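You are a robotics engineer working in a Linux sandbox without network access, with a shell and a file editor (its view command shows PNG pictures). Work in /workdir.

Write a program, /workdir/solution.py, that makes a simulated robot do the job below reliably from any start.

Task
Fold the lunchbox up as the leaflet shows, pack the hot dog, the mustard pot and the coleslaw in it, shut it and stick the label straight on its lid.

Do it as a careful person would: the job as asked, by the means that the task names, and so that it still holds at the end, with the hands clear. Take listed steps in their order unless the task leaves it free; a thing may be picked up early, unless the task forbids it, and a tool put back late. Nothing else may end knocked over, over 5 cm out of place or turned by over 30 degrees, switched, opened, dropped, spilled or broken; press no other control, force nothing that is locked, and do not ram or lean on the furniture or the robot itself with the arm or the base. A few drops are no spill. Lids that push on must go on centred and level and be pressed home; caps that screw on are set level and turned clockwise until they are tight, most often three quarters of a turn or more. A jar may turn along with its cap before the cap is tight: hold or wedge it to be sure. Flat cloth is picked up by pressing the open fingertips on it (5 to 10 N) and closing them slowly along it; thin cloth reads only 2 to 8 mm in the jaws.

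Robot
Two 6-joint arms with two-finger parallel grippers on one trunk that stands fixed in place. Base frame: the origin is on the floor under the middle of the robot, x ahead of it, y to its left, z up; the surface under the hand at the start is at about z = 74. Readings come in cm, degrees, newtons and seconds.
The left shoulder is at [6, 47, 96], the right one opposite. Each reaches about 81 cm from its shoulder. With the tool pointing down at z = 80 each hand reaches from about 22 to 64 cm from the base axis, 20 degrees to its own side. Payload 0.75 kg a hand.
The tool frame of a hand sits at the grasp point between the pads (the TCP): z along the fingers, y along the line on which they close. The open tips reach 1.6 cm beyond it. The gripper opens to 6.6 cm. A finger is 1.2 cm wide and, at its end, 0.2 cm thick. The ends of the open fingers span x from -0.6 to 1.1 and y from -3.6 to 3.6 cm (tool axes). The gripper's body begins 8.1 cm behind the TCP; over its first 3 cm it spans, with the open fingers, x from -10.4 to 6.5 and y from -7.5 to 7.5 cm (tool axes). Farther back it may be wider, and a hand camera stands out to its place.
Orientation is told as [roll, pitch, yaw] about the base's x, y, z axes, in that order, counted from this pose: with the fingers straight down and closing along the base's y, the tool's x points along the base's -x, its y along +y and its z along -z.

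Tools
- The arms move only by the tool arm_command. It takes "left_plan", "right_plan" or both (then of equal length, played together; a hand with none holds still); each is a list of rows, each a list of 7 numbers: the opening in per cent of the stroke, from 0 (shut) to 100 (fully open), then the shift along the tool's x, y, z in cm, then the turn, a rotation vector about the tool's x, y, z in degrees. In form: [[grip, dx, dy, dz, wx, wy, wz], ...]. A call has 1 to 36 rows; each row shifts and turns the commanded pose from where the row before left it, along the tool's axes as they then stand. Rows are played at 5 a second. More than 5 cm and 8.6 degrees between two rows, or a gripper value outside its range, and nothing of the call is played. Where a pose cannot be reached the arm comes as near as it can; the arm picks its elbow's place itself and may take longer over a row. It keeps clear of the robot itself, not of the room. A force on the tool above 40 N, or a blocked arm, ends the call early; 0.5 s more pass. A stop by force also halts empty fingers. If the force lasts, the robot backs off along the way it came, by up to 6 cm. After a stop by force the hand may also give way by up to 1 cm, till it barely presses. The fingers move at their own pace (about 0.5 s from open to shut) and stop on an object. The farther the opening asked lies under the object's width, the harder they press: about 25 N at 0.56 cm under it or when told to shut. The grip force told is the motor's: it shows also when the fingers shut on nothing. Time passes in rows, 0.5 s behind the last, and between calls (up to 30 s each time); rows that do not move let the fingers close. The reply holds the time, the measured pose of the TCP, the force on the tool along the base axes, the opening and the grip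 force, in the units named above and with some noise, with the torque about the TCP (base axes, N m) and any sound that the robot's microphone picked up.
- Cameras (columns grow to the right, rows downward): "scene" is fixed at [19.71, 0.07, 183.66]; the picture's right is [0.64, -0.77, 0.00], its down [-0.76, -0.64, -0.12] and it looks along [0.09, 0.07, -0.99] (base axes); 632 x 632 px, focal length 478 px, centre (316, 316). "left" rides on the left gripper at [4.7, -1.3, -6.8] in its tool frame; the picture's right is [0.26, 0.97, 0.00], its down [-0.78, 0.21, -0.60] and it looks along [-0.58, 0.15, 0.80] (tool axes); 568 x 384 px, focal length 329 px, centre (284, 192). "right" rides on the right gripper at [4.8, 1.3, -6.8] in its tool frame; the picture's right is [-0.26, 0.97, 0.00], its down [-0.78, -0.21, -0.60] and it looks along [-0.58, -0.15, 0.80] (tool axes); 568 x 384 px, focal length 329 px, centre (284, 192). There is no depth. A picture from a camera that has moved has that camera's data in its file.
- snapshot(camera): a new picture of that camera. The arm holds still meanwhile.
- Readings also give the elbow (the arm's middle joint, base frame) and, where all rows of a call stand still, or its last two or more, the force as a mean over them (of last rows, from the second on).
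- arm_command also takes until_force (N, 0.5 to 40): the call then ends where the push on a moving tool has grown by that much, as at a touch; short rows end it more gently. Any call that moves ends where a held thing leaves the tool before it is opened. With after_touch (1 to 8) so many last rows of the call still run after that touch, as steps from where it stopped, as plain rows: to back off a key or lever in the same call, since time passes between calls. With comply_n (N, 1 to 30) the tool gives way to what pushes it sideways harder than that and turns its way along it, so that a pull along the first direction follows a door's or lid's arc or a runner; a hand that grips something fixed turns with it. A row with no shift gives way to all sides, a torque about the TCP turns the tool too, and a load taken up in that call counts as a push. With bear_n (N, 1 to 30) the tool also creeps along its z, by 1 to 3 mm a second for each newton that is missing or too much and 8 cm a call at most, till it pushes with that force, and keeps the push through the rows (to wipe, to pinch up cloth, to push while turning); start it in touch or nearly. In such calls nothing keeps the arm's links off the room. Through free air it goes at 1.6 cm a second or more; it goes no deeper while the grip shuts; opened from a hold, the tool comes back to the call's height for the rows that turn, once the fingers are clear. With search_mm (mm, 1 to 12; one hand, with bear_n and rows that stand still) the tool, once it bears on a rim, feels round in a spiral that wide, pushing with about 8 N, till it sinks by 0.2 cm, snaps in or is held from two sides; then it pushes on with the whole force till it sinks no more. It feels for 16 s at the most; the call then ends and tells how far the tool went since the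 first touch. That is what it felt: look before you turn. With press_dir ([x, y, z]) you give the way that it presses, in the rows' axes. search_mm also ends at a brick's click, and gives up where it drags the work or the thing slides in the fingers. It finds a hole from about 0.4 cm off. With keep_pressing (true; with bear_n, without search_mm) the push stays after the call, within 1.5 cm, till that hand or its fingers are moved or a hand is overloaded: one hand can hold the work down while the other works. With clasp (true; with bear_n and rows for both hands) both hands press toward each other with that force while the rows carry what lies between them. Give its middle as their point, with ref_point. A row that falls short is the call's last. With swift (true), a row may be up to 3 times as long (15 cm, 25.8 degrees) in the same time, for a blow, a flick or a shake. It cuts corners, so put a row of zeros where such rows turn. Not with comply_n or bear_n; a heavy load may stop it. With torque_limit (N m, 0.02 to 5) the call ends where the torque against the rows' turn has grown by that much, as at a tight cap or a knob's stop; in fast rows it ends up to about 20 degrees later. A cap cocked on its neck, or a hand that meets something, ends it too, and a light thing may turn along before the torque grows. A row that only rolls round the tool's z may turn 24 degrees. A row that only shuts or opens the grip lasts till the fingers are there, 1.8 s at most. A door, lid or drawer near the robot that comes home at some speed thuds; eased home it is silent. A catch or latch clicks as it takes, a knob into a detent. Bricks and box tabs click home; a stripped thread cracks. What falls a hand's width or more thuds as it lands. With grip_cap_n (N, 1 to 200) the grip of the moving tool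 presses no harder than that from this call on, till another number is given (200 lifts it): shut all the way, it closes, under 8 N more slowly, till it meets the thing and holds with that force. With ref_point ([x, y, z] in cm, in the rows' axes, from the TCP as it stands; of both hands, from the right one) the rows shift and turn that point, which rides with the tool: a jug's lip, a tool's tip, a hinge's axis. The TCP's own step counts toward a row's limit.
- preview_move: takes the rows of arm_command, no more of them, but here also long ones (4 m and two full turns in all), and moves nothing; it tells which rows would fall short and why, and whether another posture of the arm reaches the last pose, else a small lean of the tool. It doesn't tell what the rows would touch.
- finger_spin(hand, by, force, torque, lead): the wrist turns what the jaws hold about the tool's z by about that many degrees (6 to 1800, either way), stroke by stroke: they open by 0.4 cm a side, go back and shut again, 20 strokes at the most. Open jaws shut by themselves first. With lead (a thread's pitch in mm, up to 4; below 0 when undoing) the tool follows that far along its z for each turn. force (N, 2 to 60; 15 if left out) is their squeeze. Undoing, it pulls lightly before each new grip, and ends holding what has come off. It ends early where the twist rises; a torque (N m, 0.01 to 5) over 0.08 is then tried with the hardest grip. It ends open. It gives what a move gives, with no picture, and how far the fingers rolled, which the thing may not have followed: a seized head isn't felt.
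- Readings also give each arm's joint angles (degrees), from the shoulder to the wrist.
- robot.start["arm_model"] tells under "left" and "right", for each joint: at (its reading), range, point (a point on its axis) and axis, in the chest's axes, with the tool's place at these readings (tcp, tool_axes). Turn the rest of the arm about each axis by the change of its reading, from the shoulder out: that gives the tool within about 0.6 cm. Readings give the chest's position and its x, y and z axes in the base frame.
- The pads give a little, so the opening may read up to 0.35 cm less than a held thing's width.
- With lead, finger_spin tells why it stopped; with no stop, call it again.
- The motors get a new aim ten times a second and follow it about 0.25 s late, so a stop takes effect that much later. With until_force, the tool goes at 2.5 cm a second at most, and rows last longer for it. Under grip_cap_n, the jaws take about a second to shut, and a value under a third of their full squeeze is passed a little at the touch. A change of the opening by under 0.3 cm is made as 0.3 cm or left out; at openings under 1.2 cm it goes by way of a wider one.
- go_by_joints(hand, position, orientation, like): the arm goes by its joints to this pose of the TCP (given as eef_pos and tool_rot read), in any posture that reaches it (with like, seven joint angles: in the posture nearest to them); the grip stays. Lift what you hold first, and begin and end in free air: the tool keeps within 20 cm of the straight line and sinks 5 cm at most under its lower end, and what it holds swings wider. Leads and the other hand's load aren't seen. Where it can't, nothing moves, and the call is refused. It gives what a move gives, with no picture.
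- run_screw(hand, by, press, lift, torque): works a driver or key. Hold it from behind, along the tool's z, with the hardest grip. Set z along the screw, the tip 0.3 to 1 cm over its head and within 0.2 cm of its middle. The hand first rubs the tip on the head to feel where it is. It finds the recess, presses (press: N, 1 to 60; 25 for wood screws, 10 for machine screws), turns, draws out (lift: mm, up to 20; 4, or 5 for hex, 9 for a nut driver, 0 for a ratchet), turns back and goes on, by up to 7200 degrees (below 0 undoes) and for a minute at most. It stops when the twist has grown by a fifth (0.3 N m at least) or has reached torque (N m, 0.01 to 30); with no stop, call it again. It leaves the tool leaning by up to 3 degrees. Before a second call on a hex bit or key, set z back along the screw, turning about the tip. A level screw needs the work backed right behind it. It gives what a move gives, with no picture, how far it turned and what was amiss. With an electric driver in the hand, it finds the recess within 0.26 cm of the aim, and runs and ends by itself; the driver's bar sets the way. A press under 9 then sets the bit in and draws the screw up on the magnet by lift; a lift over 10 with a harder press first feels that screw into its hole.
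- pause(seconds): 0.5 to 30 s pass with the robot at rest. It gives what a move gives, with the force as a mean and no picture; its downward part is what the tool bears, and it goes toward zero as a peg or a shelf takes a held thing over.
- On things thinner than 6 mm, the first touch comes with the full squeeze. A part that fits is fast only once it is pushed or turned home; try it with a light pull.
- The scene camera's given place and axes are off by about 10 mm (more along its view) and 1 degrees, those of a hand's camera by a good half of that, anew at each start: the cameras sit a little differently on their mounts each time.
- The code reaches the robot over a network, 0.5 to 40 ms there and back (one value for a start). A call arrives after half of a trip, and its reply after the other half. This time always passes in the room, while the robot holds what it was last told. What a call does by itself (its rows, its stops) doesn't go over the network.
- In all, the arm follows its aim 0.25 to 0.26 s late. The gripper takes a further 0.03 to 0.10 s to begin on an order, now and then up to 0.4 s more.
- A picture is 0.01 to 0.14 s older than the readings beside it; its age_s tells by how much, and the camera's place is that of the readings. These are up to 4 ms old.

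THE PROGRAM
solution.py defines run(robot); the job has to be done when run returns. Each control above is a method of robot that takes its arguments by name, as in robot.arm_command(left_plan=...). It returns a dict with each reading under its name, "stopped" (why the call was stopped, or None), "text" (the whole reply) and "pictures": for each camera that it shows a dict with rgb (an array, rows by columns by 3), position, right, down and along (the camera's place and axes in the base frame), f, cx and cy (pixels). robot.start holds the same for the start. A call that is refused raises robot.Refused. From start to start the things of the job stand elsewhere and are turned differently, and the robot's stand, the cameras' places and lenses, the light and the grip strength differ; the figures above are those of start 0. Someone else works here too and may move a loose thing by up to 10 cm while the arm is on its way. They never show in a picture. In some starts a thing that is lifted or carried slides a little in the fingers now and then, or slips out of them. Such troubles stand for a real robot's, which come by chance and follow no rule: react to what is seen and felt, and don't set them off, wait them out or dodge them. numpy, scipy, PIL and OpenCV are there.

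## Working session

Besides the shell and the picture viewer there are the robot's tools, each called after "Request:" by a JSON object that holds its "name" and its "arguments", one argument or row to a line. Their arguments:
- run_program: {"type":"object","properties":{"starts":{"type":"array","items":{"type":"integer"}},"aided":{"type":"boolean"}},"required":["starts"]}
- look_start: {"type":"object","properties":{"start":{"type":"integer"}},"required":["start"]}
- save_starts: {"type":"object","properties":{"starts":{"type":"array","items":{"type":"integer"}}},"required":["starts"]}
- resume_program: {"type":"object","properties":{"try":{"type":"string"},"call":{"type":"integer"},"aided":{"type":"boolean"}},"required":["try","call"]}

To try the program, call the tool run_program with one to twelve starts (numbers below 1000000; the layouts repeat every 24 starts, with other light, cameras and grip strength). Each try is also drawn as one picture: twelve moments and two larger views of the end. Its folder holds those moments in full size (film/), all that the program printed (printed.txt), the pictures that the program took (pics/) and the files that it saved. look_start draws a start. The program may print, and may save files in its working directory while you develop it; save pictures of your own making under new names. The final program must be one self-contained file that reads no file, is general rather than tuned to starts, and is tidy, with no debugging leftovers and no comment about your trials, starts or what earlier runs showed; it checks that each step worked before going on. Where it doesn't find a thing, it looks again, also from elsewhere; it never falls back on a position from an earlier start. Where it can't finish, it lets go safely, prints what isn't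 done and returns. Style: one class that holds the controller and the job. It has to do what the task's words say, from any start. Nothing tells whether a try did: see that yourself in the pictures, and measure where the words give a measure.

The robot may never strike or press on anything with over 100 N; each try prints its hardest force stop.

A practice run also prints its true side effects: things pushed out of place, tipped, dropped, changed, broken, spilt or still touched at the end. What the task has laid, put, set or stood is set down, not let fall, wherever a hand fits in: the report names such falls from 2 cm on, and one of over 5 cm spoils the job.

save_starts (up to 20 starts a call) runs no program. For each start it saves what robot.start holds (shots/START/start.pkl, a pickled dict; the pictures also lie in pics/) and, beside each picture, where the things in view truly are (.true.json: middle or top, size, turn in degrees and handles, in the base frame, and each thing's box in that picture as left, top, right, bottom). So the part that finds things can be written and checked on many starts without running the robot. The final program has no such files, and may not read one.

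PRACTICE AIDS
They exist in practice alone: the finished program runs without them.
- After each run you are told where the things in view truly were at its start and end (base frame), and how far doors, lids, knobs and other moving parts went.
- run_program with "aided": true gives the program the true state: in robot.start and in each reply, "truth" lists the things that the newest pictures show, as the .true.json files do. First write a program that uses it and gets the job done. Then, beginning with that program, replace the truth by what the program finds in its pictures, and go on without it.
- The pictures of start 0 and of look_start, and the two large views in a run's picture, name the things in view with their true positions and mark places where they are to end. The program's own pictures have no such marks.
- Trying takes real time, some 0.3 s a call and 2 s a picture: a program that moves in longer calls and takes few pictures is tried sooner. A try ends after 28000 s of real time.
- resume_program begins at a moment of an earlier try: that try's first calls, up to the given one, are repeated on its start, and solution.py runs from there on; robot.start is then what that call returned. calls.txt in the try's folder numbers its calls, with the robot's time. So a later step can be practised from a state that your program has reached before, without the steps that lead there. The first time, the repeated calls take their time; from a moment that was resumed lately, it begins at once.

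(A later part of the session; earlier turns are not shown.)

```bash
cd /workdir; ls; ls dev; wc -l dev/*.py; cat solution.py
```

```text
dev
pics
runs
shots
solution.py
start0
v
__pycache__
base0.py
cal.pkl
cal.py
calcache.pkl
core.py
dry.py
flat.py
geo.py
job.py
kin.py
lab.py
opt.py
t1.py
t2.py
t3.py
t4.py
t5.py
t6.py
t7.py
t8.py
t9.py
util.py
vis.py
   35 dev/base0.py
   60 dev/cal.py
  100 dev/core.py
   31 dev/dry.py
   63 dev/flat.py
   82 dev/geo.py
  175 dev/job.py
   47 dev/kin.py
  105 dev/lab.py
   25 dev/opt.py
   13 dev/t1.py
   17 dev/t2.py
   10 dev/t3.py
   29 dev/t4.py
   34 dev/t5.py
   21 dev/t6.py
   15 dev/t7.py
   14 dev/t8.py
   16 dev/t9.py
   41 dev/util.py
   85 dev/vis.py
 1018 total
import sys; sys.path.insert(0,'/workdir/dev')
from lab import *
def exp(s):
    h,o='left','right';X=.2
    def at(y,z,gap,tilt=0,finger=1):
        P=s.S(h,X,y,z+.15,tilt,roll=90,lean=-17);return Pose(P.p,P.R,gap,SIDE[h]*finger)
    s.go(h,at(10.5,5.3,3.3,30));
    for z,g,t in((5.3,2.4,18),(4.9,2.2,6),(4.3,2.1,2),(3.8,1.9,1),(3.3,1.6,1),(2.7,1.2,1),(2.,.9,1),(1.2,.7,1)):
        s.go(h,at(10.55,z,g,t),speed=3,hold=1);s.see('',[h])
        if z not in(4.9,3.3,1.2): s.shots.pop()
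def run(robot): lab(Dev,robot,exp,('053_start5',226))
```

```bash
cd /workdir; cat dev/core.py dev/geo.py
```

```text
import numpy as np
from kin import *
HANDS=('left','right')
SIDE={'left':1,'right':-1}
TABLE=74.0
TIP=np.array([0.4,0,1.6])
STROKE=6.6
def unit(v):
    v=np.asarray(v,float);return v/np.linalg.norm(v)
class Pose:
    """p: middle between the fingertips' ends."""
    def __init__(s,p,R,gap=0.,finger=0,push=(0,0,0)):
        s.R=R;s.gap=gap;s.p=np.asarray(p,float)-finger*R[:,1]*(gap/2+.1);s.push=np.asarray(push,float)
    def moved(s,d=(0,0,0),gap=None,push=None):
        return Pose(s.p+d,s.R,s.gap if gap is None else gap,0,s.push if push is None else push)
    def toward(s,o,t):
        w=Rot.from_matrix(s.R.T@o.R).as_rotvec()
        return Pose(s.p+(o.p-s.p)*t,s.R@Rot.from_rotvec(w*t).as_matrix(),s.gap+(o.gap-s.gap)*t,0,s.push+(o.push-s.push)*t)
    def tip(s,finger): return s.p+finger*s.R[:,1]*(s.gap/2+.1)
class Unreachable(Exception): pass
class Stopped(Exception): pass
SOFT=np.array([.3,.25,.18,.5,.6,1.0])   # deg per Nm
class Core:
    def __init__(s,robot):
        s.robot=robot;s.last=robot.start
        s.off={h:np.zeros(6) for h in HANDS}
        s.cmd={h:s.joints(h) for h in HANDS}
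        s.want={h:s.joints(h) for h in HANDS}
        s.lead={h:np.zeros(6) for h in HANDS}
        s.bias={h:np.zeros(6) for h in HANDS}
        s.goal={h:s.pose(h) for h in HANDS}
    def call(s,name,**kw):
        r=getattr(s.robot,name)(**kw)
        if 'left_eef_pos' in r: s.last=r
        return r
    def joints(s,h):
        q=qa(h,s.last[h+'_joint angles']);p,R=fk(h,q)
        return q+np.r_[np.degrees(np.linalg.lstsq(jac(h,q)[:3,:3],s.last[h+'_eef_pos']-p,rcond=.05)[0]),0,0,0]
    def pose(s,h):
        p,R=fk(h,s.joints(h)+s.off[h]);return Pose(p+R@TIP,R,s.last[h+'_finger_gap'])
    def solve(s,h,P):
        a=ik(h,P.p-P.R@TIP,P.R)
        if a is None or a[2]<25: raise Unreachable(f'{h} far {P.p}')
        a=a-s.off[h]
        if np.any(a<LIM[:,0]+3) or np.any(a>LIM[:,1]-3) or a[4]<10: raise Unreachable(f'{h} limit {P.p} {a}')
        return a
    def drive(s,h,P):
        a=s.solve(h,P);g=grav(h,a)
        band=np.array([.17,.55+.08*abs(g[1]),.45+.035*abs(g[2]),.2,.3,.2]);sag=np.array([0,.22+.14*g[1],.12*g[2],.15*g[3],.3*g[4]-.1,0])
        s.lead[h]=np.clip(s.lead[h]+(a-s.want[h])*12,-1,1);s.want[h]=a
        return a+s.lead[h]*band-sag+s.bias[h]+SOFT*(jac(h,a)[:3].T@P.push)/100
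    def sync(s,h,P):
        a=s.drive(h,P);p,R=fk(h,a)
        q=a*[-1,1,1,-1,1,-1] if h=='left' else a
        s.cmd[h]=a;s.goal[h]=P.moved(gap=s.goal[h].gap)
        s.call('go_by_joints',hand=h,position=p.tolist(),orientation=torpy(R).tolist(),like=np.insert(q,2,0).tolist())
    def play(s,tracks,**kw):
        n=max(map(len,tracks.values()))
        for k in range(0,n,36):
            plans={}
            for h,tr in tracks.items():
                rows=[]
                for i in range(k,min(n,k+36)):
                    P=tr[min(i,len(tr)-1)];a=s.drive(h,P);p0,R0_=fk(h,s.cmd[h]);p1,R1=fk(h,a)
                    over=max(np.linalg.norm(p1-p0)/4.8,np.degrees(Rot.from_matrix(R0_.T@R1).magnitude())/8.3)
                    if over>1: a=s.cmd[h]+(a-s.cmd[h])/over;p1,R1=fk(h,a)
                    rows.append([float(np.clip(P.gap/STROKE*100,0,100)),*(R0_.T@(p1-p0)).tolist(),*Rot.from_matrix(R0_.T@R1).as_rotvec(degrees=True).tolist()])
                    s.cmd[h]=a;s.goal[h]=P
                plans[h+'_plan']=rows
            r=s.call('arm_command',**plans,**kw)
            if r['stopped'] or 'out of reach' in r['text']:
                s.rebase(*tracks);raise Stopped(r['stopped'] or 'reach')
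    def rebase(s,*hands):
        for h in hands:
            s.cmd[h]=s.joints(h);s.want[h]=s.joints(h);s.lead[h]=np.zeros(6);s.goal[h]=s.pose(h).moved(gap=s.goal[h].gap)
    def move(s,speed=12.,hold=0,left=None,right=None,**kw):
        ways={h:(w if isinstance(w,list) else [w]) for h,w in(('left',left),('right',right)) if w is not None}
        tracks={h:[] for h in ways};at={h:s.goal[h] for h in ways}
        for k in range(max(map(len,ways.values()))):
            to={h:w[min(k,len(w)-1)] for h,w in ways.items()}
            n=max(int(np.ceil(max(np.linalg.norm(to[h].p-at[h].p)/(speed*.2),np.degrees(Rot.from_matrix(at[h].R.T@to[h].R).magnitude())/4.8,np.linalg.norm(to[h].push-at[h].push)/5,1e-6))) for h in ways)
            for h in ways: tracks[h]+=[at[h].toward(to[h],(i+1)/n) for i in range(n)]
            at=to
        for h in ways: tracks[h]+=[at[h]]*hold
        s.play(tracks,**kw)
    def go(s,h,way,**kw): s.move(**{h:way},**kw)
    def swing(s,left=None,right=None):
        tracks={}
        for h,P in(('left',left),('right',right)):
            if P is None: continue
            a0=s.solve(h,s.goal[h])+s.off[h];a1=s.solve(h,P)+s.off[h]
            F=[fk(h,a0+(a1-a0)*t) for t in np.linspace(0,1,11)]
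            n=int(np.ceil(10*max(max(np.linalg.norm(p1-p0)/3,np.degrees(Rot.from_matrix(Ra.T@Rb).magnitude())/5) for (p0,Ra),(p1,Rb) in zip(F,F[1:]))))+1
            tracks[h]=[Pose(p+R@TIP,R,P.gap) for p,R in(fk(h,a0+(a1-a0)*t) for t in np.linspace(0,1,n+1)[1:])]
        s.play(tracks)
    def trim(s,*hands):
        for h in hands: s.bias[h]=np.clip(s.bias[h]+(s.want[h]-s.joints(h))*.8,-1,1)
    def W(s,x,y,z=0.):
        return Rz(s.box[2])@[x,y,z]+[s.box[0],s.box[1],TABLE]
    def A(s,az,tilt,roll=0): return aim(az+s.box[2],tilt,roll)
from core import *
from scipy.spatial import ConvexHull
import itertools
def cub(x,y,z): return np.array(list(itertools.product(x,y,z)),float)
def hand_parts(h,gap):
    """convex parts in tool frame (TCP origin)"""
    o={}
    f=np.vstack([cub((-.1,.9),(0,.2),(1.6,)),cub((-1.9,2.4),(.3,2.7),(-4.3,)),cub((-2.8,2.6),(0,4.0),(-7.3,)),cub((-2.8,2.0),(0,4.2),(-8.5,))])
    for k in(1,-1): o['f%+d'%k]=(f+[0,gap/2,0])*[1,k,1]
    o['rail']=cub((-3.2,2.6),(-7.5,7.5),(-8.3,-11.5))
    o['motor']=cub((-3.2,3.2),(-4,4),(-11.5,-15.5))
    o['wrist']=cub((-2.5,2.5),(-2.5,2.5),(-15.5,-22))
    o['d405']=cub((-2.1,2.1),(-2.1,2.1),(-1.5,1.3))@Ry(25).T+[-8.0,0,-11.0]
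    o['neck']=cub((-6.5,-3),(-1.3,1.3),(-11.5,-13.5))
    o['cam']=cub((4.2,6.5),(-1.1-1.4*SIDE[h],1.1-1.4*SIDE[h]),(-6.5,-9.5))
    return o
def hand_world(h,P):
    t=P.p-P.R@TIP
    return {k:v@P.R.T+t for k,v in hand_parts(h,max(P.gap,0)).items()}
def edges(V):
    H=ConvexHull(V);E={}
    for s,e in zip(H.simplices,H.equations):
        for a,b in itertools.combinations(sorted(s),2): E.setdefault((a,b),[]).append(e[:3])
    return [k for k,v in E.items() if v[0]@v[1]<.999]

from scipy.optimize import nnls
def hull_dist(A,B):
    D=(A[:,None]-B[None]).reshape(-1,3)
    w,_=nnls(np.vstack([D.T,np.full(len(D),100.)]),[0,0,0,100.],maxiter=2000);return np.linalg.norm(w@D)
def mir(P): return [(x,-y) for x,y in P][::-1]
def sym(P): return P+mir(P)
PANELS={'base':(None,None,None,sym([(6.4,10.32),(-6.4,10.32)])),
 'F':('base',(-6.4,0),(0,1),sym([(-6.4,10),(-12.7,10)])),
 'B':('base',(6.4,0),(0,-1),sym([(12.7,10),(6.4,10)])),
 'Lid':('B',(12.7,0),(0,-1),sym([(25.2,9.2),(12.7,9.2)])),
 'T':('Lid',(25.2,0),(0,-1),sym([(30.9,6.5),(30.25,8.05),(28.7,8.7),(25.2,8.7)]))}
for k,sg in(('l',1),('r',-1)):
    m=(lambda P:P) if sg>0 else mir
    PANELS[k+'FE']=('F',(0,10*sg),(sg,0),m([(-6.7,10),(-6.9,15.9),(-11,15.9),(-12.3,13.4),(-12.5,10)]))
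    PANELS[k+'BE']=('B',(0,10*sg),(sg,0),m([(12.5,10),(12.3,13.4),(11,15.9),(6.9,15.9),(6.7,10)]))
    PANELS[k+'O']=('base',(0,10.32*sg),(sg,0),m([(6.5,10.32),(6.5,16.62),(-6.5,16.62),(-6.5,10.32)]))
    PANELS[k+'T']=(k+'O',(0,16.62*sg),(sg,0),m([(6.2,16.62),(6.2,17.32),(-6.2,17.32),(-6.2,16.62)]))
    PANELS[k+'I']=(k+'T',(0,17.32*sg),(sg,0),m([(6.15,17.32),(5.85,23.4),(-5.85,23.4),(-6.15,17.32)]))
    PANELS[k+'W']=('Lid',(0,9.2*sg),(sg,0),m([(24.5,9.2),(22.7,14.55),(18.6,14.55),(16.27,13.35),(13.96,11.34),(13,9.2)]))
def frames(box,ang):
    A=Rz(box[2]);Q=Ry(-ang.get('base',0));pv=np.array([-6.4,0,0])
    F={'base':(A@Q,np.array([box[0],box[1],TABLE+.15])+A@(pv-Q@pv))}
    for n,(par,pv,ax,_) in PANELS.items():
        if par:
            R,t=F[par];Q=Rot.from_rotvec(np.r_[ax,0]*ang.get(n,0.),degrees=True).as_matrix();pv=np.r_[pv,0]
            F[n]=(R@Q,t+R@(pv-Q@pv))
    return F
def box_world(box,ang):
    return {n:np.array([[x,y,z] for z in(-.13,.13) for x,y in PANELS[n][3]])@R.T+t for n,(R,t) in frames(box,ang).items()}
def room(T):
    o={'plate':cub((-20,18),(-66,66),(81,83.5)),'leaflet':np.vstack([cub((63,75),(-16,28),(74,)),cub((74,75),(-16,28),(100,))])}
    for n in('hot dog','mustard pot','coleslaw','label'):
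        if n in T:
            t=T[n];o[n]=cub(*[(-a/2-.01,a/2+.01) for a in t['size']])@Rz(t['yaw']).T+t['centre']
    t=T['label'];o['feeder']=cub((-6,6),(-3.3,8.5),(-7.5,0))@Rz(t['yaw']).T+t['centre']
    return o
def nearest(A,B,lim=3):
    o=[]
    for a,U in A.items():
        for b,V in B.items():
            if np.all(U.min(0)-V.max(0)<lim) and np.all(V.min(0)-U.max(0)<lim):
                d=hull_dist(U,V)
                if d<lim:o.append((round(float(d),1),a,b))
    return sorted(o)
def render(groups,az,el,c,size=44,n=440):
    import cv2
    V=Rz(az)@Ry(el);f=V[:,0];r=-V[:,1];d=-V[:,2];im=np.full((n,n,3),235,np.uint8);Z=np.full((n,n),1e9);yy,xx=np.mgrid[:n,:n]
    for G,col in groups:
        for name,P in G.items():
            Q=(P-c)@np.c_[r,d,f];Q[:,:2]=Q[:,:2]*n/size+n/2;H=ConvexHull(P)
            for sx,e in zip(H.simplices,H.equations):
                if e[:3]@f>-1e-3: continue
                m=cv2.fillConvexPoly(np.zeros((n,n),np.uint8),np.round(Q[sx,:2]).astype(np.int32),1)>0
                k=np.linalg.lstsq(np.c_[Q[sx,:2],np.ones(3)],Q[sx,2],rcond=None)[0];z=np.clip(k[0]*xx+k[1]*yy+k[2],Q[sx,2].min(),Q[sx,2].max());m&=z<Z
                Z[m]=z[m];im[m]=np.array(col)*(.65+.35*e[:3]@unit([-.5,.3,.8]))
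    im[(abs(np.gradient(np.minimum(Z,99))[0])>.6)|(abs(np.gradient(np.minimum(Z,99))[1])>.6)]=40
    return im
```

```bash
cd /workdir; cat dev/job.py dev/lab.py
```

```text
from cal import *
FOOD={'hot dog':(16.6,5.4,3.6),'mustard pot':(4.4,4.4,2.7),'coleslaw':(5.6,5.6,3.4)}
OTHER={'left':'right','right':'left'}
def _skin(h):
    pts=[];side=[]
    for k,V in hand_parts(h,0).items():
        Q=[V[a]+(V[b]-V[a])*t for a,b in edges(V) for t in np.linspace(0,1,2+int(np.linalg.norm(V[b]-V[a])/1.3))]
        Q=np.unique(np.round(Q,2),axis=0);pts.append(Q-TIP);side+=[int(k[1:]) if k[0]=='f' else 0]*len(Q)
    return np.vstack(pts),np.array(side)
SKIN={h:_skin(h) for h in HANDS}
def skin(h,P):
    Q,k=SKIN[h];return (Q+np.outer(k,[0,P.gap/2,0]))@P.R.T+P.p
class Block:
    def __init__(s,c,yaw,size,round_=0.): s.c=np.asarray(c,float);s.yaw=yaw;s.size=np.asarray(size,float);s.round=round_
    def distance(s,Q):
        d=abs((Q-s.c)@Rz(s.yaw))-s.size/2;e=d[:,:2]+s.round
        d=np.c_[np.linalg.norm(np.maximum(e,0),axis=1)+np.minimum(e.max(1),0)-s.round,d[:,2]]
        return (np.linalg.norm(np.maximum(d,0),axis=1)+np.minimum(d.max(1),0)).min()
    def rim(s):
        t=np.linspace(-1,1,9);o=np.ones(9);Q=np.r_[np.c_[t,o],np.c_[t,-o],np.c_[o,t],np.c_[-o,t]]
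        if s.round: Q/=np.linalg.norm(Q,axis=1)[:,None]
        return np.c_[Q*s.size[:2]/2,np.zeros(36)]@Rz(s.yaw).T+s.c
PLATE=Block([-1,0,82.3],0,[39,132,2.4])
def food_block(n,x,y,yaw,foot=0.): return Block([x,y,TABLE+foot+FOOD[n][2]/2],yaw,FOOD[n],0 if n=='hot dog' else FOOD[n][0]/2)
def sind(a): return np.sin(np.radians(a))
def cosd(a): return np.cos(np.radians(a))
class Job(Cal):
    def room(s,h,P,blocks):
        try: s.solve(h,P)
        except Unreachable: return -9
        Q=skin(h,P);return min(b.distance(Q) for b in blocks)
    def S(s,h,x,y,z,tilt=0,gap=0,turn=0,roll=90,low=False,lean=0):
        """pose in the box frame mirrored to the hand's side: y counts outward; the tool points inward"""
        k=SIDE[h];R=Rz(s.box[2])@Ry(lean)@aim(-k*(90+turn),tilt,-k*roll)
        return Pose(s.W(x,k*y,z),R,gap,k if low else 0)
    def grips(s,n,b):
        for yaw in (b.yaw+np.array([0,180]) if n=='hot dog' else np.arange(0,360,15)):
            for tilt in (0,12,24):
                az=np.degrees(np.arctan2(b.c[1]-47,b.c[0]-6));R=aim(yaw,tilt*np.sign(cosd(yaw-az)))
                P=Pose(b.c+[0,0,1.0-b.size[2]/2],R,STROKE)
                yield Pose(P.p+R[:,2]*[1,1,0],R,STROKE),tilt
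    def carry_plan(s,n,spots):
        b=s.food[n];others=[PLATE]+[o for m,o in s.food.items() if m!=n];best=(-9,None)
        grips=[(P,t,min(s.room('left',P,others),s.room('left',P.moved([0,0,6]),others))) for P,t in s.grips(n,b)]
        for to in spots:
            A=Rz(to.yaw-b.yaw)
            for P,tilt,r in grips:
                if r<.3: continue
                Q=Pose(to.c+A@(P.p-b.c),A@P.R,STROKE);r=min(r,1.5,s.room('left',Q,others),s.room('left',Q.moved([0,0,6]),others))
                if r>.3:
                    sc=r-.02*tilt-.003*max(abs(s.solve('left',P)[5]),abs(s.solve('left',Q)[5]))-.02*np.linalg.norm(to.c-b.c)
                    if sc>best[0]: best=(sc,(P,Q,to))
        return best[1]
    def spots(s,n,ymin):
        b=s.food[n];o=[]
        for x in range(24,62,2):
            for y in np.arange(ymin+4,50,2.):
                to=food_block(n,x,y,180*round(b.yaw/180) if n=='hot dog' else b.yaw);Q=to.rim()
                if Q[:,0].min()>21 and all(f.distance(Q)>3 for m,f in s.food.items() if m!=n): o.append(to)
        return sorted(o,key=lambda t:np.linalg.norm(t.c-b.c))[:8]
    def clear_food(s,ymin=41):
        for n in sorted(FOOD,key=lambda n:(n!='hot dog',-s.food[n].c[1])):
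            if s.food[n].rim()[:,1].min()>ymin: continue
            P,Q,to=s.carry_plan(n,s.spots(n,ymin));up=[0,0,5]
            s.swing(left=P.moved([0,0,8]));s.move(left=P,speed=6)
            s.move(left=P.moved(gap=0),hold=6,grip_cap_n=5)
            s.move(left=[P.moved(up,0),Q.moved(up,0),Q.moved([0,0,1],0),Q.moved([0,0,-.1],0)],speed=8)
            s.move(left=Q,hold=2);s.move(left=Q.moved([0,0,8]),grip_cap_n=200);s.food[n]=to
    def drag(s,to,y=12,x=0,tilt=10):
        b0=s.box.copy();to=np.array(to,float);at=lambda z:{h:s.S(h,x,y,z,tilt,turn=-25+SIDE[h]*s.box[2],roll=60) for h in HANDS}
        s.swing(**at(10));s.move(**at(1.5));s.move(**at(0),speed=4)
        n=int(max(np.linalg.norm((to-b0)[:2]),abs(to-b0)[2]/5))+1;ways={h:[] for h in HANDS}
        for t in np.linspace(0,1,n+1)[1:]:
            s.box=b0+(to-b0)*t
            for h,P in at(0).items(): ways[h].append(P)
        s.move(**ways,speed=5,hold=1);s.move(**at(4))
    def pin(s,h,x,y,tilt=22,turn=-15,N=12,roll=90,gap=0):
        return s.S(h,x,y,.25,tilt,gap,turn,roll).moved(push=(0,0,-N))
    def slip(s,h): return s.pose(h).p-s.goal[h].p
    def pry(s,h,hinge,az,length,angles,R=None,leave=True):
        """hinge: point in the box frame; az: direction from the edge to the hinge"""
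        R=s.A(az,7,-SIDE[h]*90) if R is None else R;u=Rz(s.box[2]+az)[:,0];low=-np.sign(R[:,1]@u)
        at=lambda r,z,gap=3.8:Pose(s.W(*hinge,z)-u*r,R,gap,low);start=angles[0];r0=length*cosd(start)
        s.go(h,[at(r0+.8,2,STROKE),at(r0+.8,-.2,STROKE)],speed=6);z0=s.pose(h).tip(low)[2]-TABLE
        s.go(h,s.goal[h].moved(gap=3.8));bite=.6;e=[]
        rise=lambda a:z0+.15+length*(sind(a)-sind(start))
        for a0,a1 in zip([start]+angles,angles):
            s.go(h,[at(length*cosd(a)-bite,rise(a)) for a in np.linspace(a0,a1,3)[1:]],speed=3.5);e.append(-s.slip(h)@u)
            if e[-1]<.1 and 0<a1<45: break
            bite+=np.interp(a1,[20,60],[1.0,0])-e[-1]
        print('PRY z0 %.2f bite %.2f'%(z0,bite),np.array(e))
        if leave: s.go(h,[at(length*cosd(a1)+.8,rise(a1),STROKE),at(length+1,rise(a1),STROKE)],speed=6)
        return at
    def wing(s,t,b,d=1.3,gap=0,low=0,base=0):
        R,p=frames(s.box,{'B':t,'lW':b,'base':base})['lW'];return Pose(R@[20+.21*d,9.2+d,-.25*low]+p,R@aim(-102,90,90),gap,-low)
    def ear(s,h,w,b,t=78):
        sg=1 if w=='B' else -1;R,p=frames([0,0,0],{w:t,'l'+w+'E':b})['l'+w+'E'];q=R@[sg*9.6,14.4,-.5]+p
        return s.S(h,q[0],q[1],q[2]-TABLE,52,turn=-10)
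    def ears(s,h):
        for w in'BF':
            P=s.ear(h,w,-20,68);out=P.moved(s.W(0,4*SIDE[h])-s.W(0,0))
            if w=='B': s.swing(**{h:out.moved(s.W(-8,3*SIDE[h],6)-s.W(0,0))})
            s.go(h,[out,P]);s.go(h,[s.ear(h,w,b,np.interp(b,[30,140],[86,72])) for b in range(0,151,15)],speed=6,hold=10);s.see(w+'E',['scene'])
            s.go(h,[s.ear(h,w,b) for b in(120,90,60)]+[s.S(h,0,18.5,4,52,turn=-10)],speed=10)
def up(P,z,gap=None): return P.moved([0,0,z],gap,(0,0,0))
def _upright(s,h):
    def wall(t,y): return s.S(h,-(6.4+5*cosd(t)+.4),y,5*sind(t),52,turn=-10)
    s.go(h,[wall(45,17),wall(45,8.3)]);s.go(h,[wall(70,8.3),wall(100,8.3)],speed=5,hold=3);s.see('F',['scene']);s.shots.pop()
    s.go(h,[wall(60,8.3),wall(60,20)])
    w=lambda t,d=1.6:s.wing(t,0,d,STROKE,1)
    s.swing(**{h:w(58,9)});s.go(h,[w(58)]);s.go(h,[w(75),w(95)],speed=8,hold=3);s.see('B',['scene']);s.shots.pop()
    s.go(h,[w(70),w(70,9)])
Job.upright=_upright
def _side(s,h,X=-1):
    R=s.S(h,0,0,0,7,roll=-90).R
    s.swing(**{h:s.S(h,X,24,6,7,6.6,roll=-90)})
    s.pry(h,(X,16.8*SIDE[h]),-90*SIDE[h],6.6,[0,1,7,15,26,42],R);T=s.see('p1',['scene',h]);s.shots.pop(-2);T=s.T
    a=int(T[f'lunchbox {h} wall top']['now']+T[f'lunchbox {h} inner wall']['now']+2*T[f'lunchbox {h} outer wall']['now'])
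    assert getattr(s,'dry',0) or a>6
    s.pry(h,(X,16.8*SIDE[h]),-90*SIDE[h],6.6,[min(a+4,25),30,45,60],R,False);s.see('60',[h])
    def roll(O,T,r=4.6,gap=3.8,tilt=7,finger=1,off=.2):
        y=10.32+6.7*cosd(O)+r*cosd(O+T)+off*sind(O+T);z=.15+6.7*sind(O)+r*sind(O+T)-off*cosd(O+T)
        P=s.S(h,X,y,z,tilt,roll=-90);return Pose(P.p,P.R,gap,-SIDE[h]*finger)
    s.go(h,[roll(0,75,4.2),roll(0,85,3.6,2),roll(0,87,3.4,0,3,off=0)],speed=4,hold=2)
    assert getattr(s,'dry',0) or s.pose(h).gap>.1
    s.go(h,[roll(t,90-t,3.4,0,0,off=0) for t in range(10,91,10)],speed=6);s.see('O90',[h]);s.shots.pop()
    s.go(h,[roll(90,5,3.6,1.5,4)]+[roll(90,t,4,3.8) for t in range(20,91,10)],speed=6);s.see('T90',[h])
Job.side=_side
def _tuck(s,h,X=-1):
    def at(y,z,gap,tilt=0,finger=-1):
        P=s.S(h,X,y,z,tilt,roll=-90);return Pose(P.p,P.R,gap,-SIDE[h]*finger)
    def arc(f,r=4.2,out=10.9):
        y=np.interp(f,[30,90],[10.1,9.6])-r*cosd(f)-.2*sind(f);z=np.interp(f,[30,90],[7.1,6.5])-r*sind(f)+.2*cosd(f)
        return at(y,z,out-y-.2,0)
    s.go(h,[at(6.6,7.1,0,0,1),at(6.4,7.0,0,-5),at(6.5,7.1,6.6,-7),at(6.5,5.4,6.6,0)],speed=4);s.see('swap',[h])
    s.go(h,[arc(30,out=11.2)],speed=4);s.see('30',[h])
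    s.go(h,[arc(f) for f in(40,50)],speed=4);s.see('50',[h])
    s.go(h,[arc(f) for f in(60,70,75)],speed=4);s.see('75',[h])
    s.go(h,[arc(f) for f in(85,90)],speed=4);s.see('90',[h])
    s.go(h,[at(10,2.3,.6,0,0)],speed=4,hold=2);s.see('squeeze',[h]);s.shots.pop()
    s.go(h,[at(10,2.3,3,0,0),at(10,12,3,0,0)],speed=6);s.see('free',['scene',h])
Job.tuck=_tuck
def _clamp(s,h,y=8,tilt=23,N=10):
    P=s.S(h,-6.4,y,.45,tilt,roll=0,lean=1.5)
    s.swing(**{h:P.moved(s.W(-1,0,9.5)-s.W(0,0),4.5)});s.go(h,[P.moved(s.W(-1,0,1)-s.W(0,0),4.5),up(P,.4,2)],speed=8);s.go(h,[up(P,.4,0)],hold=2);s.go(h,P.moved(push=(0,0,-N)),speed=3)
Job.clamp=_clamp
def _tuck(s,h,X=-1):
    def at(y,z,gap,tilt=0,finger=-1):
        P=s.S(h,X,y,z,tilt,roll=-90);return Pose(P.p,P.R,gap,-SIDE[h]*finger)
    def arc(f,r=4.2,out=10.5,tilt=0):
        y=np.interp(f,[30,90],[10.1,9.6])-r*cosd(f)-.2*sind(f);z=np.interp(f,[30,90],[7.1,6.5])-r*sind(f)+.2*cosd(f)
        return at(y,z,out-y-.2,tilt)
    s.go(h,[at(6.6,7.8,0,0,1),at(6.5,7.8,0,-5),at(6.6,7.8,6.6,-3),at(6.5,7.6,6.6,16)],speed=4)
    s.go(h,[at(6.4,7.4,4.1,16)],speed=4,hold=1);s.see('O90',[h])
    for W in([arc(10,tilt=8),arc(25)],[arc(35),arc(45)],[arc(55),arc(65)],[arc(75),arc(85),arc(90)]):
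        s.go(h,W,speed=4);s.see('',[h]);assert s.slip(h)[2]<1.6
    s.go(h,[at(10,2.3,.6,0,0)],speed=4,hold=2);s.see('squeeze',[h]);s.shots.pop()
    s.go(h,[at(10,2.3,3,0,0),at(10,12,3,0,0)],speed=6);s.see('free',['scene',h])
Job.tuck=_tuck
def _tuck(s,h,X=-1):
    def at(y,z,gap,tilt=0,finger=-1):
        P=s.S(h,X,y,z,tilt,roll=-90);return Pose(P.p,P.R,gap,-SIDE[h]*finger)
    def arc(f,r=4.2,out=10.6,tilt=0):
        y=np.interp(f,[30,90],[10.1,9.6])-r*cosd(f)-.2*sind(f);z=np.interp(f,[30,90],[7.1,6.5])-r*sind(f)+.2*cosd(f)
        return at(y,z,(out-y-.2)/cosd(tilt),tilt)
    s.go(h,[at(6.6,7.8,0,0,1),at(6.5,7.8,0,-5),at(6.6,7.8,6.6,-3),at(6.5,7.6,6.6,22)],speed=4)
    s.go(h,[at(6.3,7.2,4.5,22)],speed=4,hold=1);s.see('O90',[h])
    for W in([arc(10,tilt=16),arc(25,tilt=6)],[arc(35,tilt=4),arc(45,tilt=3)],[arc(55),arc(65)],[arc(75),arc(85),arc(90)]):
        s.go(h,W,speed=4);s.see('',[h]);assert s.slip(h)[2]<1.6
    s.go(h,[at(10,2.3,.6,0,0)],speed=4,hold=2);s.see('squeeze',[h]);s.shots.pop()
    s.go(h,[at(10,2.3,3,0,0),at(10,12,3,0,0)],speed=6);s.see('free',['scene',h])
Job.tuck=_tuck
def _rwing(s,t,b,d=1.3,gap=0,low=0,az=85,roll=-90):
    R,p=frames(s.box,{'B':t,'rW':b})['rW'];return Pose(R@[20+.21*d,-9.2-d,-.25*low]+p,R@aim(az,90,roll),gap,low*-np.sign(roll))
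Job.rwing=_rwing
import sys,os,traceback
from util import *
from core import *
AB={'front wall':'F','back wall':'B','lid':'Lid','tuck flap':'T'}
for n,k in(('left','l'),('right','r')):
    AB.update({f'{n} front ear':k+'FE',f'{n} back ear':k+'BE',f'{n} outer wall':k+'O',f'{n} wall top':k+'T',f'{n} inner wall':k+'I',f'{n} lid wing':k+'W'})
class Lab:
    """dev mixin: logs, state for resume"""
    def setup(s,resume=None):
        s.n=0;s.T={};s.shots=[];s.states={};s.motion=pickle.dumps({})
        if resume:
            st=pickle.load(open(f'/workdir/runs/{resume[0]}/states.pkl','rb'))
            s.__dict__.update(pickle.loads(st[resume[1]]));s.n=resume[1]
            s.states={k:v for k,v in st.items() if k<resume[1]}
        else: s.T={t['name']:t for t in s.robot.start.get('truth',[])}
    def keep(s):
        s.states[s.n]=pickle.dumps({k:({a:b for a,b in v.items() if a!='pictures'} if k=='last' else v) for k,v in {**s.__dict__,**pickle.loads(s.motion)}.items() if k not in('robot','shots','states')})
    def call(s,name,**kw):
        s.keep()
        r=super().call(name,**kw);s.n+=1;s.motion=pickle.dumps({k:getattr(s,k) for k in('cmd','lead','want','goal')})
        if name in('arm_command',):
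            o=f'[{s.n}] {r["clock"]}'
            for h in HANDS:
                if h+'_plan' in kw:
                    P=s.pose(h);A=Rz(getattr(s,'box',[0,0,0])[2]);fm=lambda v,k:' '.join(f'{x:.{k}f}' for x in v);o+=f' {h[0].upper()}({fm((P.p-s.W(0,0))@A,1)}) e({fm((P.p-s.goal[h].p)@A*10,0)}) F({fm(r[h+"_force"],0)}) g{P.gap:.1f}'
            print(o)
            for l in r['text'].split('\n'):
                if l and not l.startswith(('left_','right_','clock','chest')) and 'allow a turn' not in l and 'stops so far' not in l: print('   !!',l)
        return r
    def see(s,tag='',cams=('scene','left','right')):
        seen={}
        for c in cams:
            r=s.call('snapshot',camera=c);im=r['pictures'][c]['rgb']
            if c=='scene':
                u=proj(r['pictures'][c],s.W(3,0,3));w=int(r['pictures'][c]['f']*30/np.linalg.norm(r['pictures'][c]['position']-s.W(3,0,3)))
                im=cv2.resize(cv2.getRectSubPix(im,(2*w,2*w),tuple(map(float,u))),(384,384),interpolation=cv2.INTER_CUBIC)
            else: im=im[::-1,::-1]
            im=np.ascontiguousarray(im);cv2.putText(im,f'{s.n} {c[0]} {tag}',(4,18),0,.6,(0,255,0),2);s.shots.append(im)
            seen.update({t['name']:t for t in r.get('truth',[])})
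        for w in('back','front'):
            if f'lunchbox {w} wall' not in seen:
                for n in HANDS:
                    e=seen.get(f'lunchbox {n} {w} ear')
                    if e and abs(e['now'])<5: print(f'  ({w}~{np.degrees(np.arcsin(min(1,(e["centre"][2]-74.15)/3.02))):.0f})',end='');break
        s.T.update(seen);b=seen.get('lunchbox')
        print(f'  SEE[{s.n}] {tag}:','%.1f %.1f %.1f y%d t%d'%(*b['centre'],b['yaw']+90,b['tilt']) if b else '',' '.join(f"{v}={seen['lunchbox '+k]['now']:.3g}" for k,v in AB.items() if 'lunchbox '+k in seen and abs(seen['lunchbox '+k]['now'])>1.5))
        return seen
    def finish(s):
        s.keep();pickle.dump(s.states,open('states.pkl','wb'))
        save('see',np.zeros((8,8,3)))
        if s.shots:
            rows=[[]]
            for im in s.shots:
                if sum(i.shape[1] for i in rows[-1])+im.shape[1]>1920: rows.append([])
                rows[-1].append(im)
            M=grid([np.hstack(r) for r in rows],1);Image.fromarray(M).save('see.png')
            sc=min(1,(.9e6/M.shape[0]/M.shape[1])**.5);save('see',cv2.resize(M,None,fx=sc,fy=sc,interpolation=cv2.INTER_AREA))
def lab(cls,robot,fn,resume=None):
    sys.stdout=open('out.txt','w',buffering=1)
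    s=cls(robot);s.setup(resume)
    try: fn(s)
    except Exception as e: print('File "',[f'{os.path.basename(f.filename)}:{f.lineno}' for f in traceback.extract_tb(e.__traceback__)][1:],repr(e)[:300])
    s.finish();print('calls',s.n);sys.stdout.close();sys.stdout=sys.__stdout__
    os.system('cp out.txt /workdir/v/out.txt')
class Dev(Lab,Core): pass
from job import *
class Dev(Lab,Job):
    ang={}
    def play(s,tracks,**kw):
        if getattr(s,'dry',0) or 1:
            n=max(map(len,tracks.values()));worst={};Rm=room(s.T);Rm.update({n:cub(*[(-a/2,a/2) for a in b.size])@Rz(b.yaw).T+b.c for n,b in getattr(s,'food',{}).items()})
            for i in list(range(0,n,3))+[n-1]:
                H={h:hand_world(h,tracks[h][min(i,len(tracks[h])-1)] if h in tracks else s.goal[h]) for h in HANDS}
                for h in tracks:
                    for d,a,b in nearest(H[h],Rm,1):
                        if not(a[0]=='f' and b in FOOD and np.linalg.norm(Rm[b].mean(0)[:2]-s.goal[h].p[:2])<1.5): worst[h,a,b]=min(d,worst.get((h,a,b),9))
                    for a,V in H[h].items():
                        if a[0]!='f' and V[:,2].min()<TABLE+1: worst[h,a,'table']=min(round(V[:,2].min()-TABLE,1),worst.get((h,a,'table'),9))
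                for d,a,b in nearest(H['left'],H['right'],1.5): worst['L-R',a,b]=min(d,worst.get(('L-R',a,b),9))
            if worst: print(f'  CLEAR[{s.n+1}]',' '.join(f"{'/'.join(k)}={v}" for k,v in worst.items()))
        super().play(tracks,**kw)
    def draw(s,ang=None,views=((0,25),(-90,20),(0,89))):
        G=[(box_world(s.box,ang or s.ang),(215,170,110)),(hand_world('left',s.goal['left']),(110,130,200)),(hand_world('right',s.goal['right']),(110,190,130)),(room(s.T),(170,150,170))]
        s.shots+=[render(G,az,el,s.W(3,0,6),52,384) for az,el in views]
    def zoom(s,tag,h):
        seen=s.see(tag,[h]);im=s.shots.pop();u=int(284-SIDE[h]*(12+s.goal[h].gap*16.5))
        im=cv2.resize(im[150:310,u-80:u+80],(384,384),interpolation=cv2.INTER_CUBIC);cv2.putText(im,f'{s.n} {tag}',(4,18),0,.6,(0,255,0),2);s.shots.append(im);return seen
    def begin(s):
        """calibration (cached per start) and true places"""
        key=str(np.round(s.robot.start['pictures']['scene']['position'],1));f='/workdir/dev/calcache.pkl';C=pickle.load(open(f,'rb')) if os.path.exists(f) else {}
        tb=boxpose(s.T)
        if key in C or getattr(s,'dry',0):
            s.box=tb.copy();s.__dict__.update(C.get(key,{}));s.sync('left',s.park('left'));s.sync('right',s.park('right'))
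        else:
            s.calibrate();C[key]={k:getattr(s,k) for k in('off','mount','box','scene')};pickle.dump(C,open(f,'wb'))
        s.see('start',['scene']);s.shots.pop();s.shift=s.box-boxpose(s.T);s.truefood()
    def truefood(s):
        s.food={n:food_block(n,*(s.T[n]['centre'][:2]+s.shift[:2]),s.T[n]['yaw'],s.T[n]['centre'][2]-TABLE-FOOD[n][2]/2) for n in FOOD}
    def truebox(s,tag='',cams=['scene']):
        T=s.see(tag,cams)
        if getattr(s,'dry',0): return
        M={'lunchbox':0,'lunchbox back wall':6.4,'lunchbox front wall':-6.4,'lunchbox left outer wall':10.32j,'lunchbox right outer wall':-10.32j}
        a=np.array([M[n] for n in M if n in T]);b=np.array([complex(*T[n].get('pivot',T[n]['centre'])[:2]) for n in M if n in T])
        r=np.sum((b-b.mean())*np.conj(a-a.mean()));r/=abs(r);c=b.mean()-r*a.mean();new=np.array([c.real,c.imag,np.degrees(np.angle(r))])+s.shift
        print('  box',new,'moved',new-s.box);s.box=new
```

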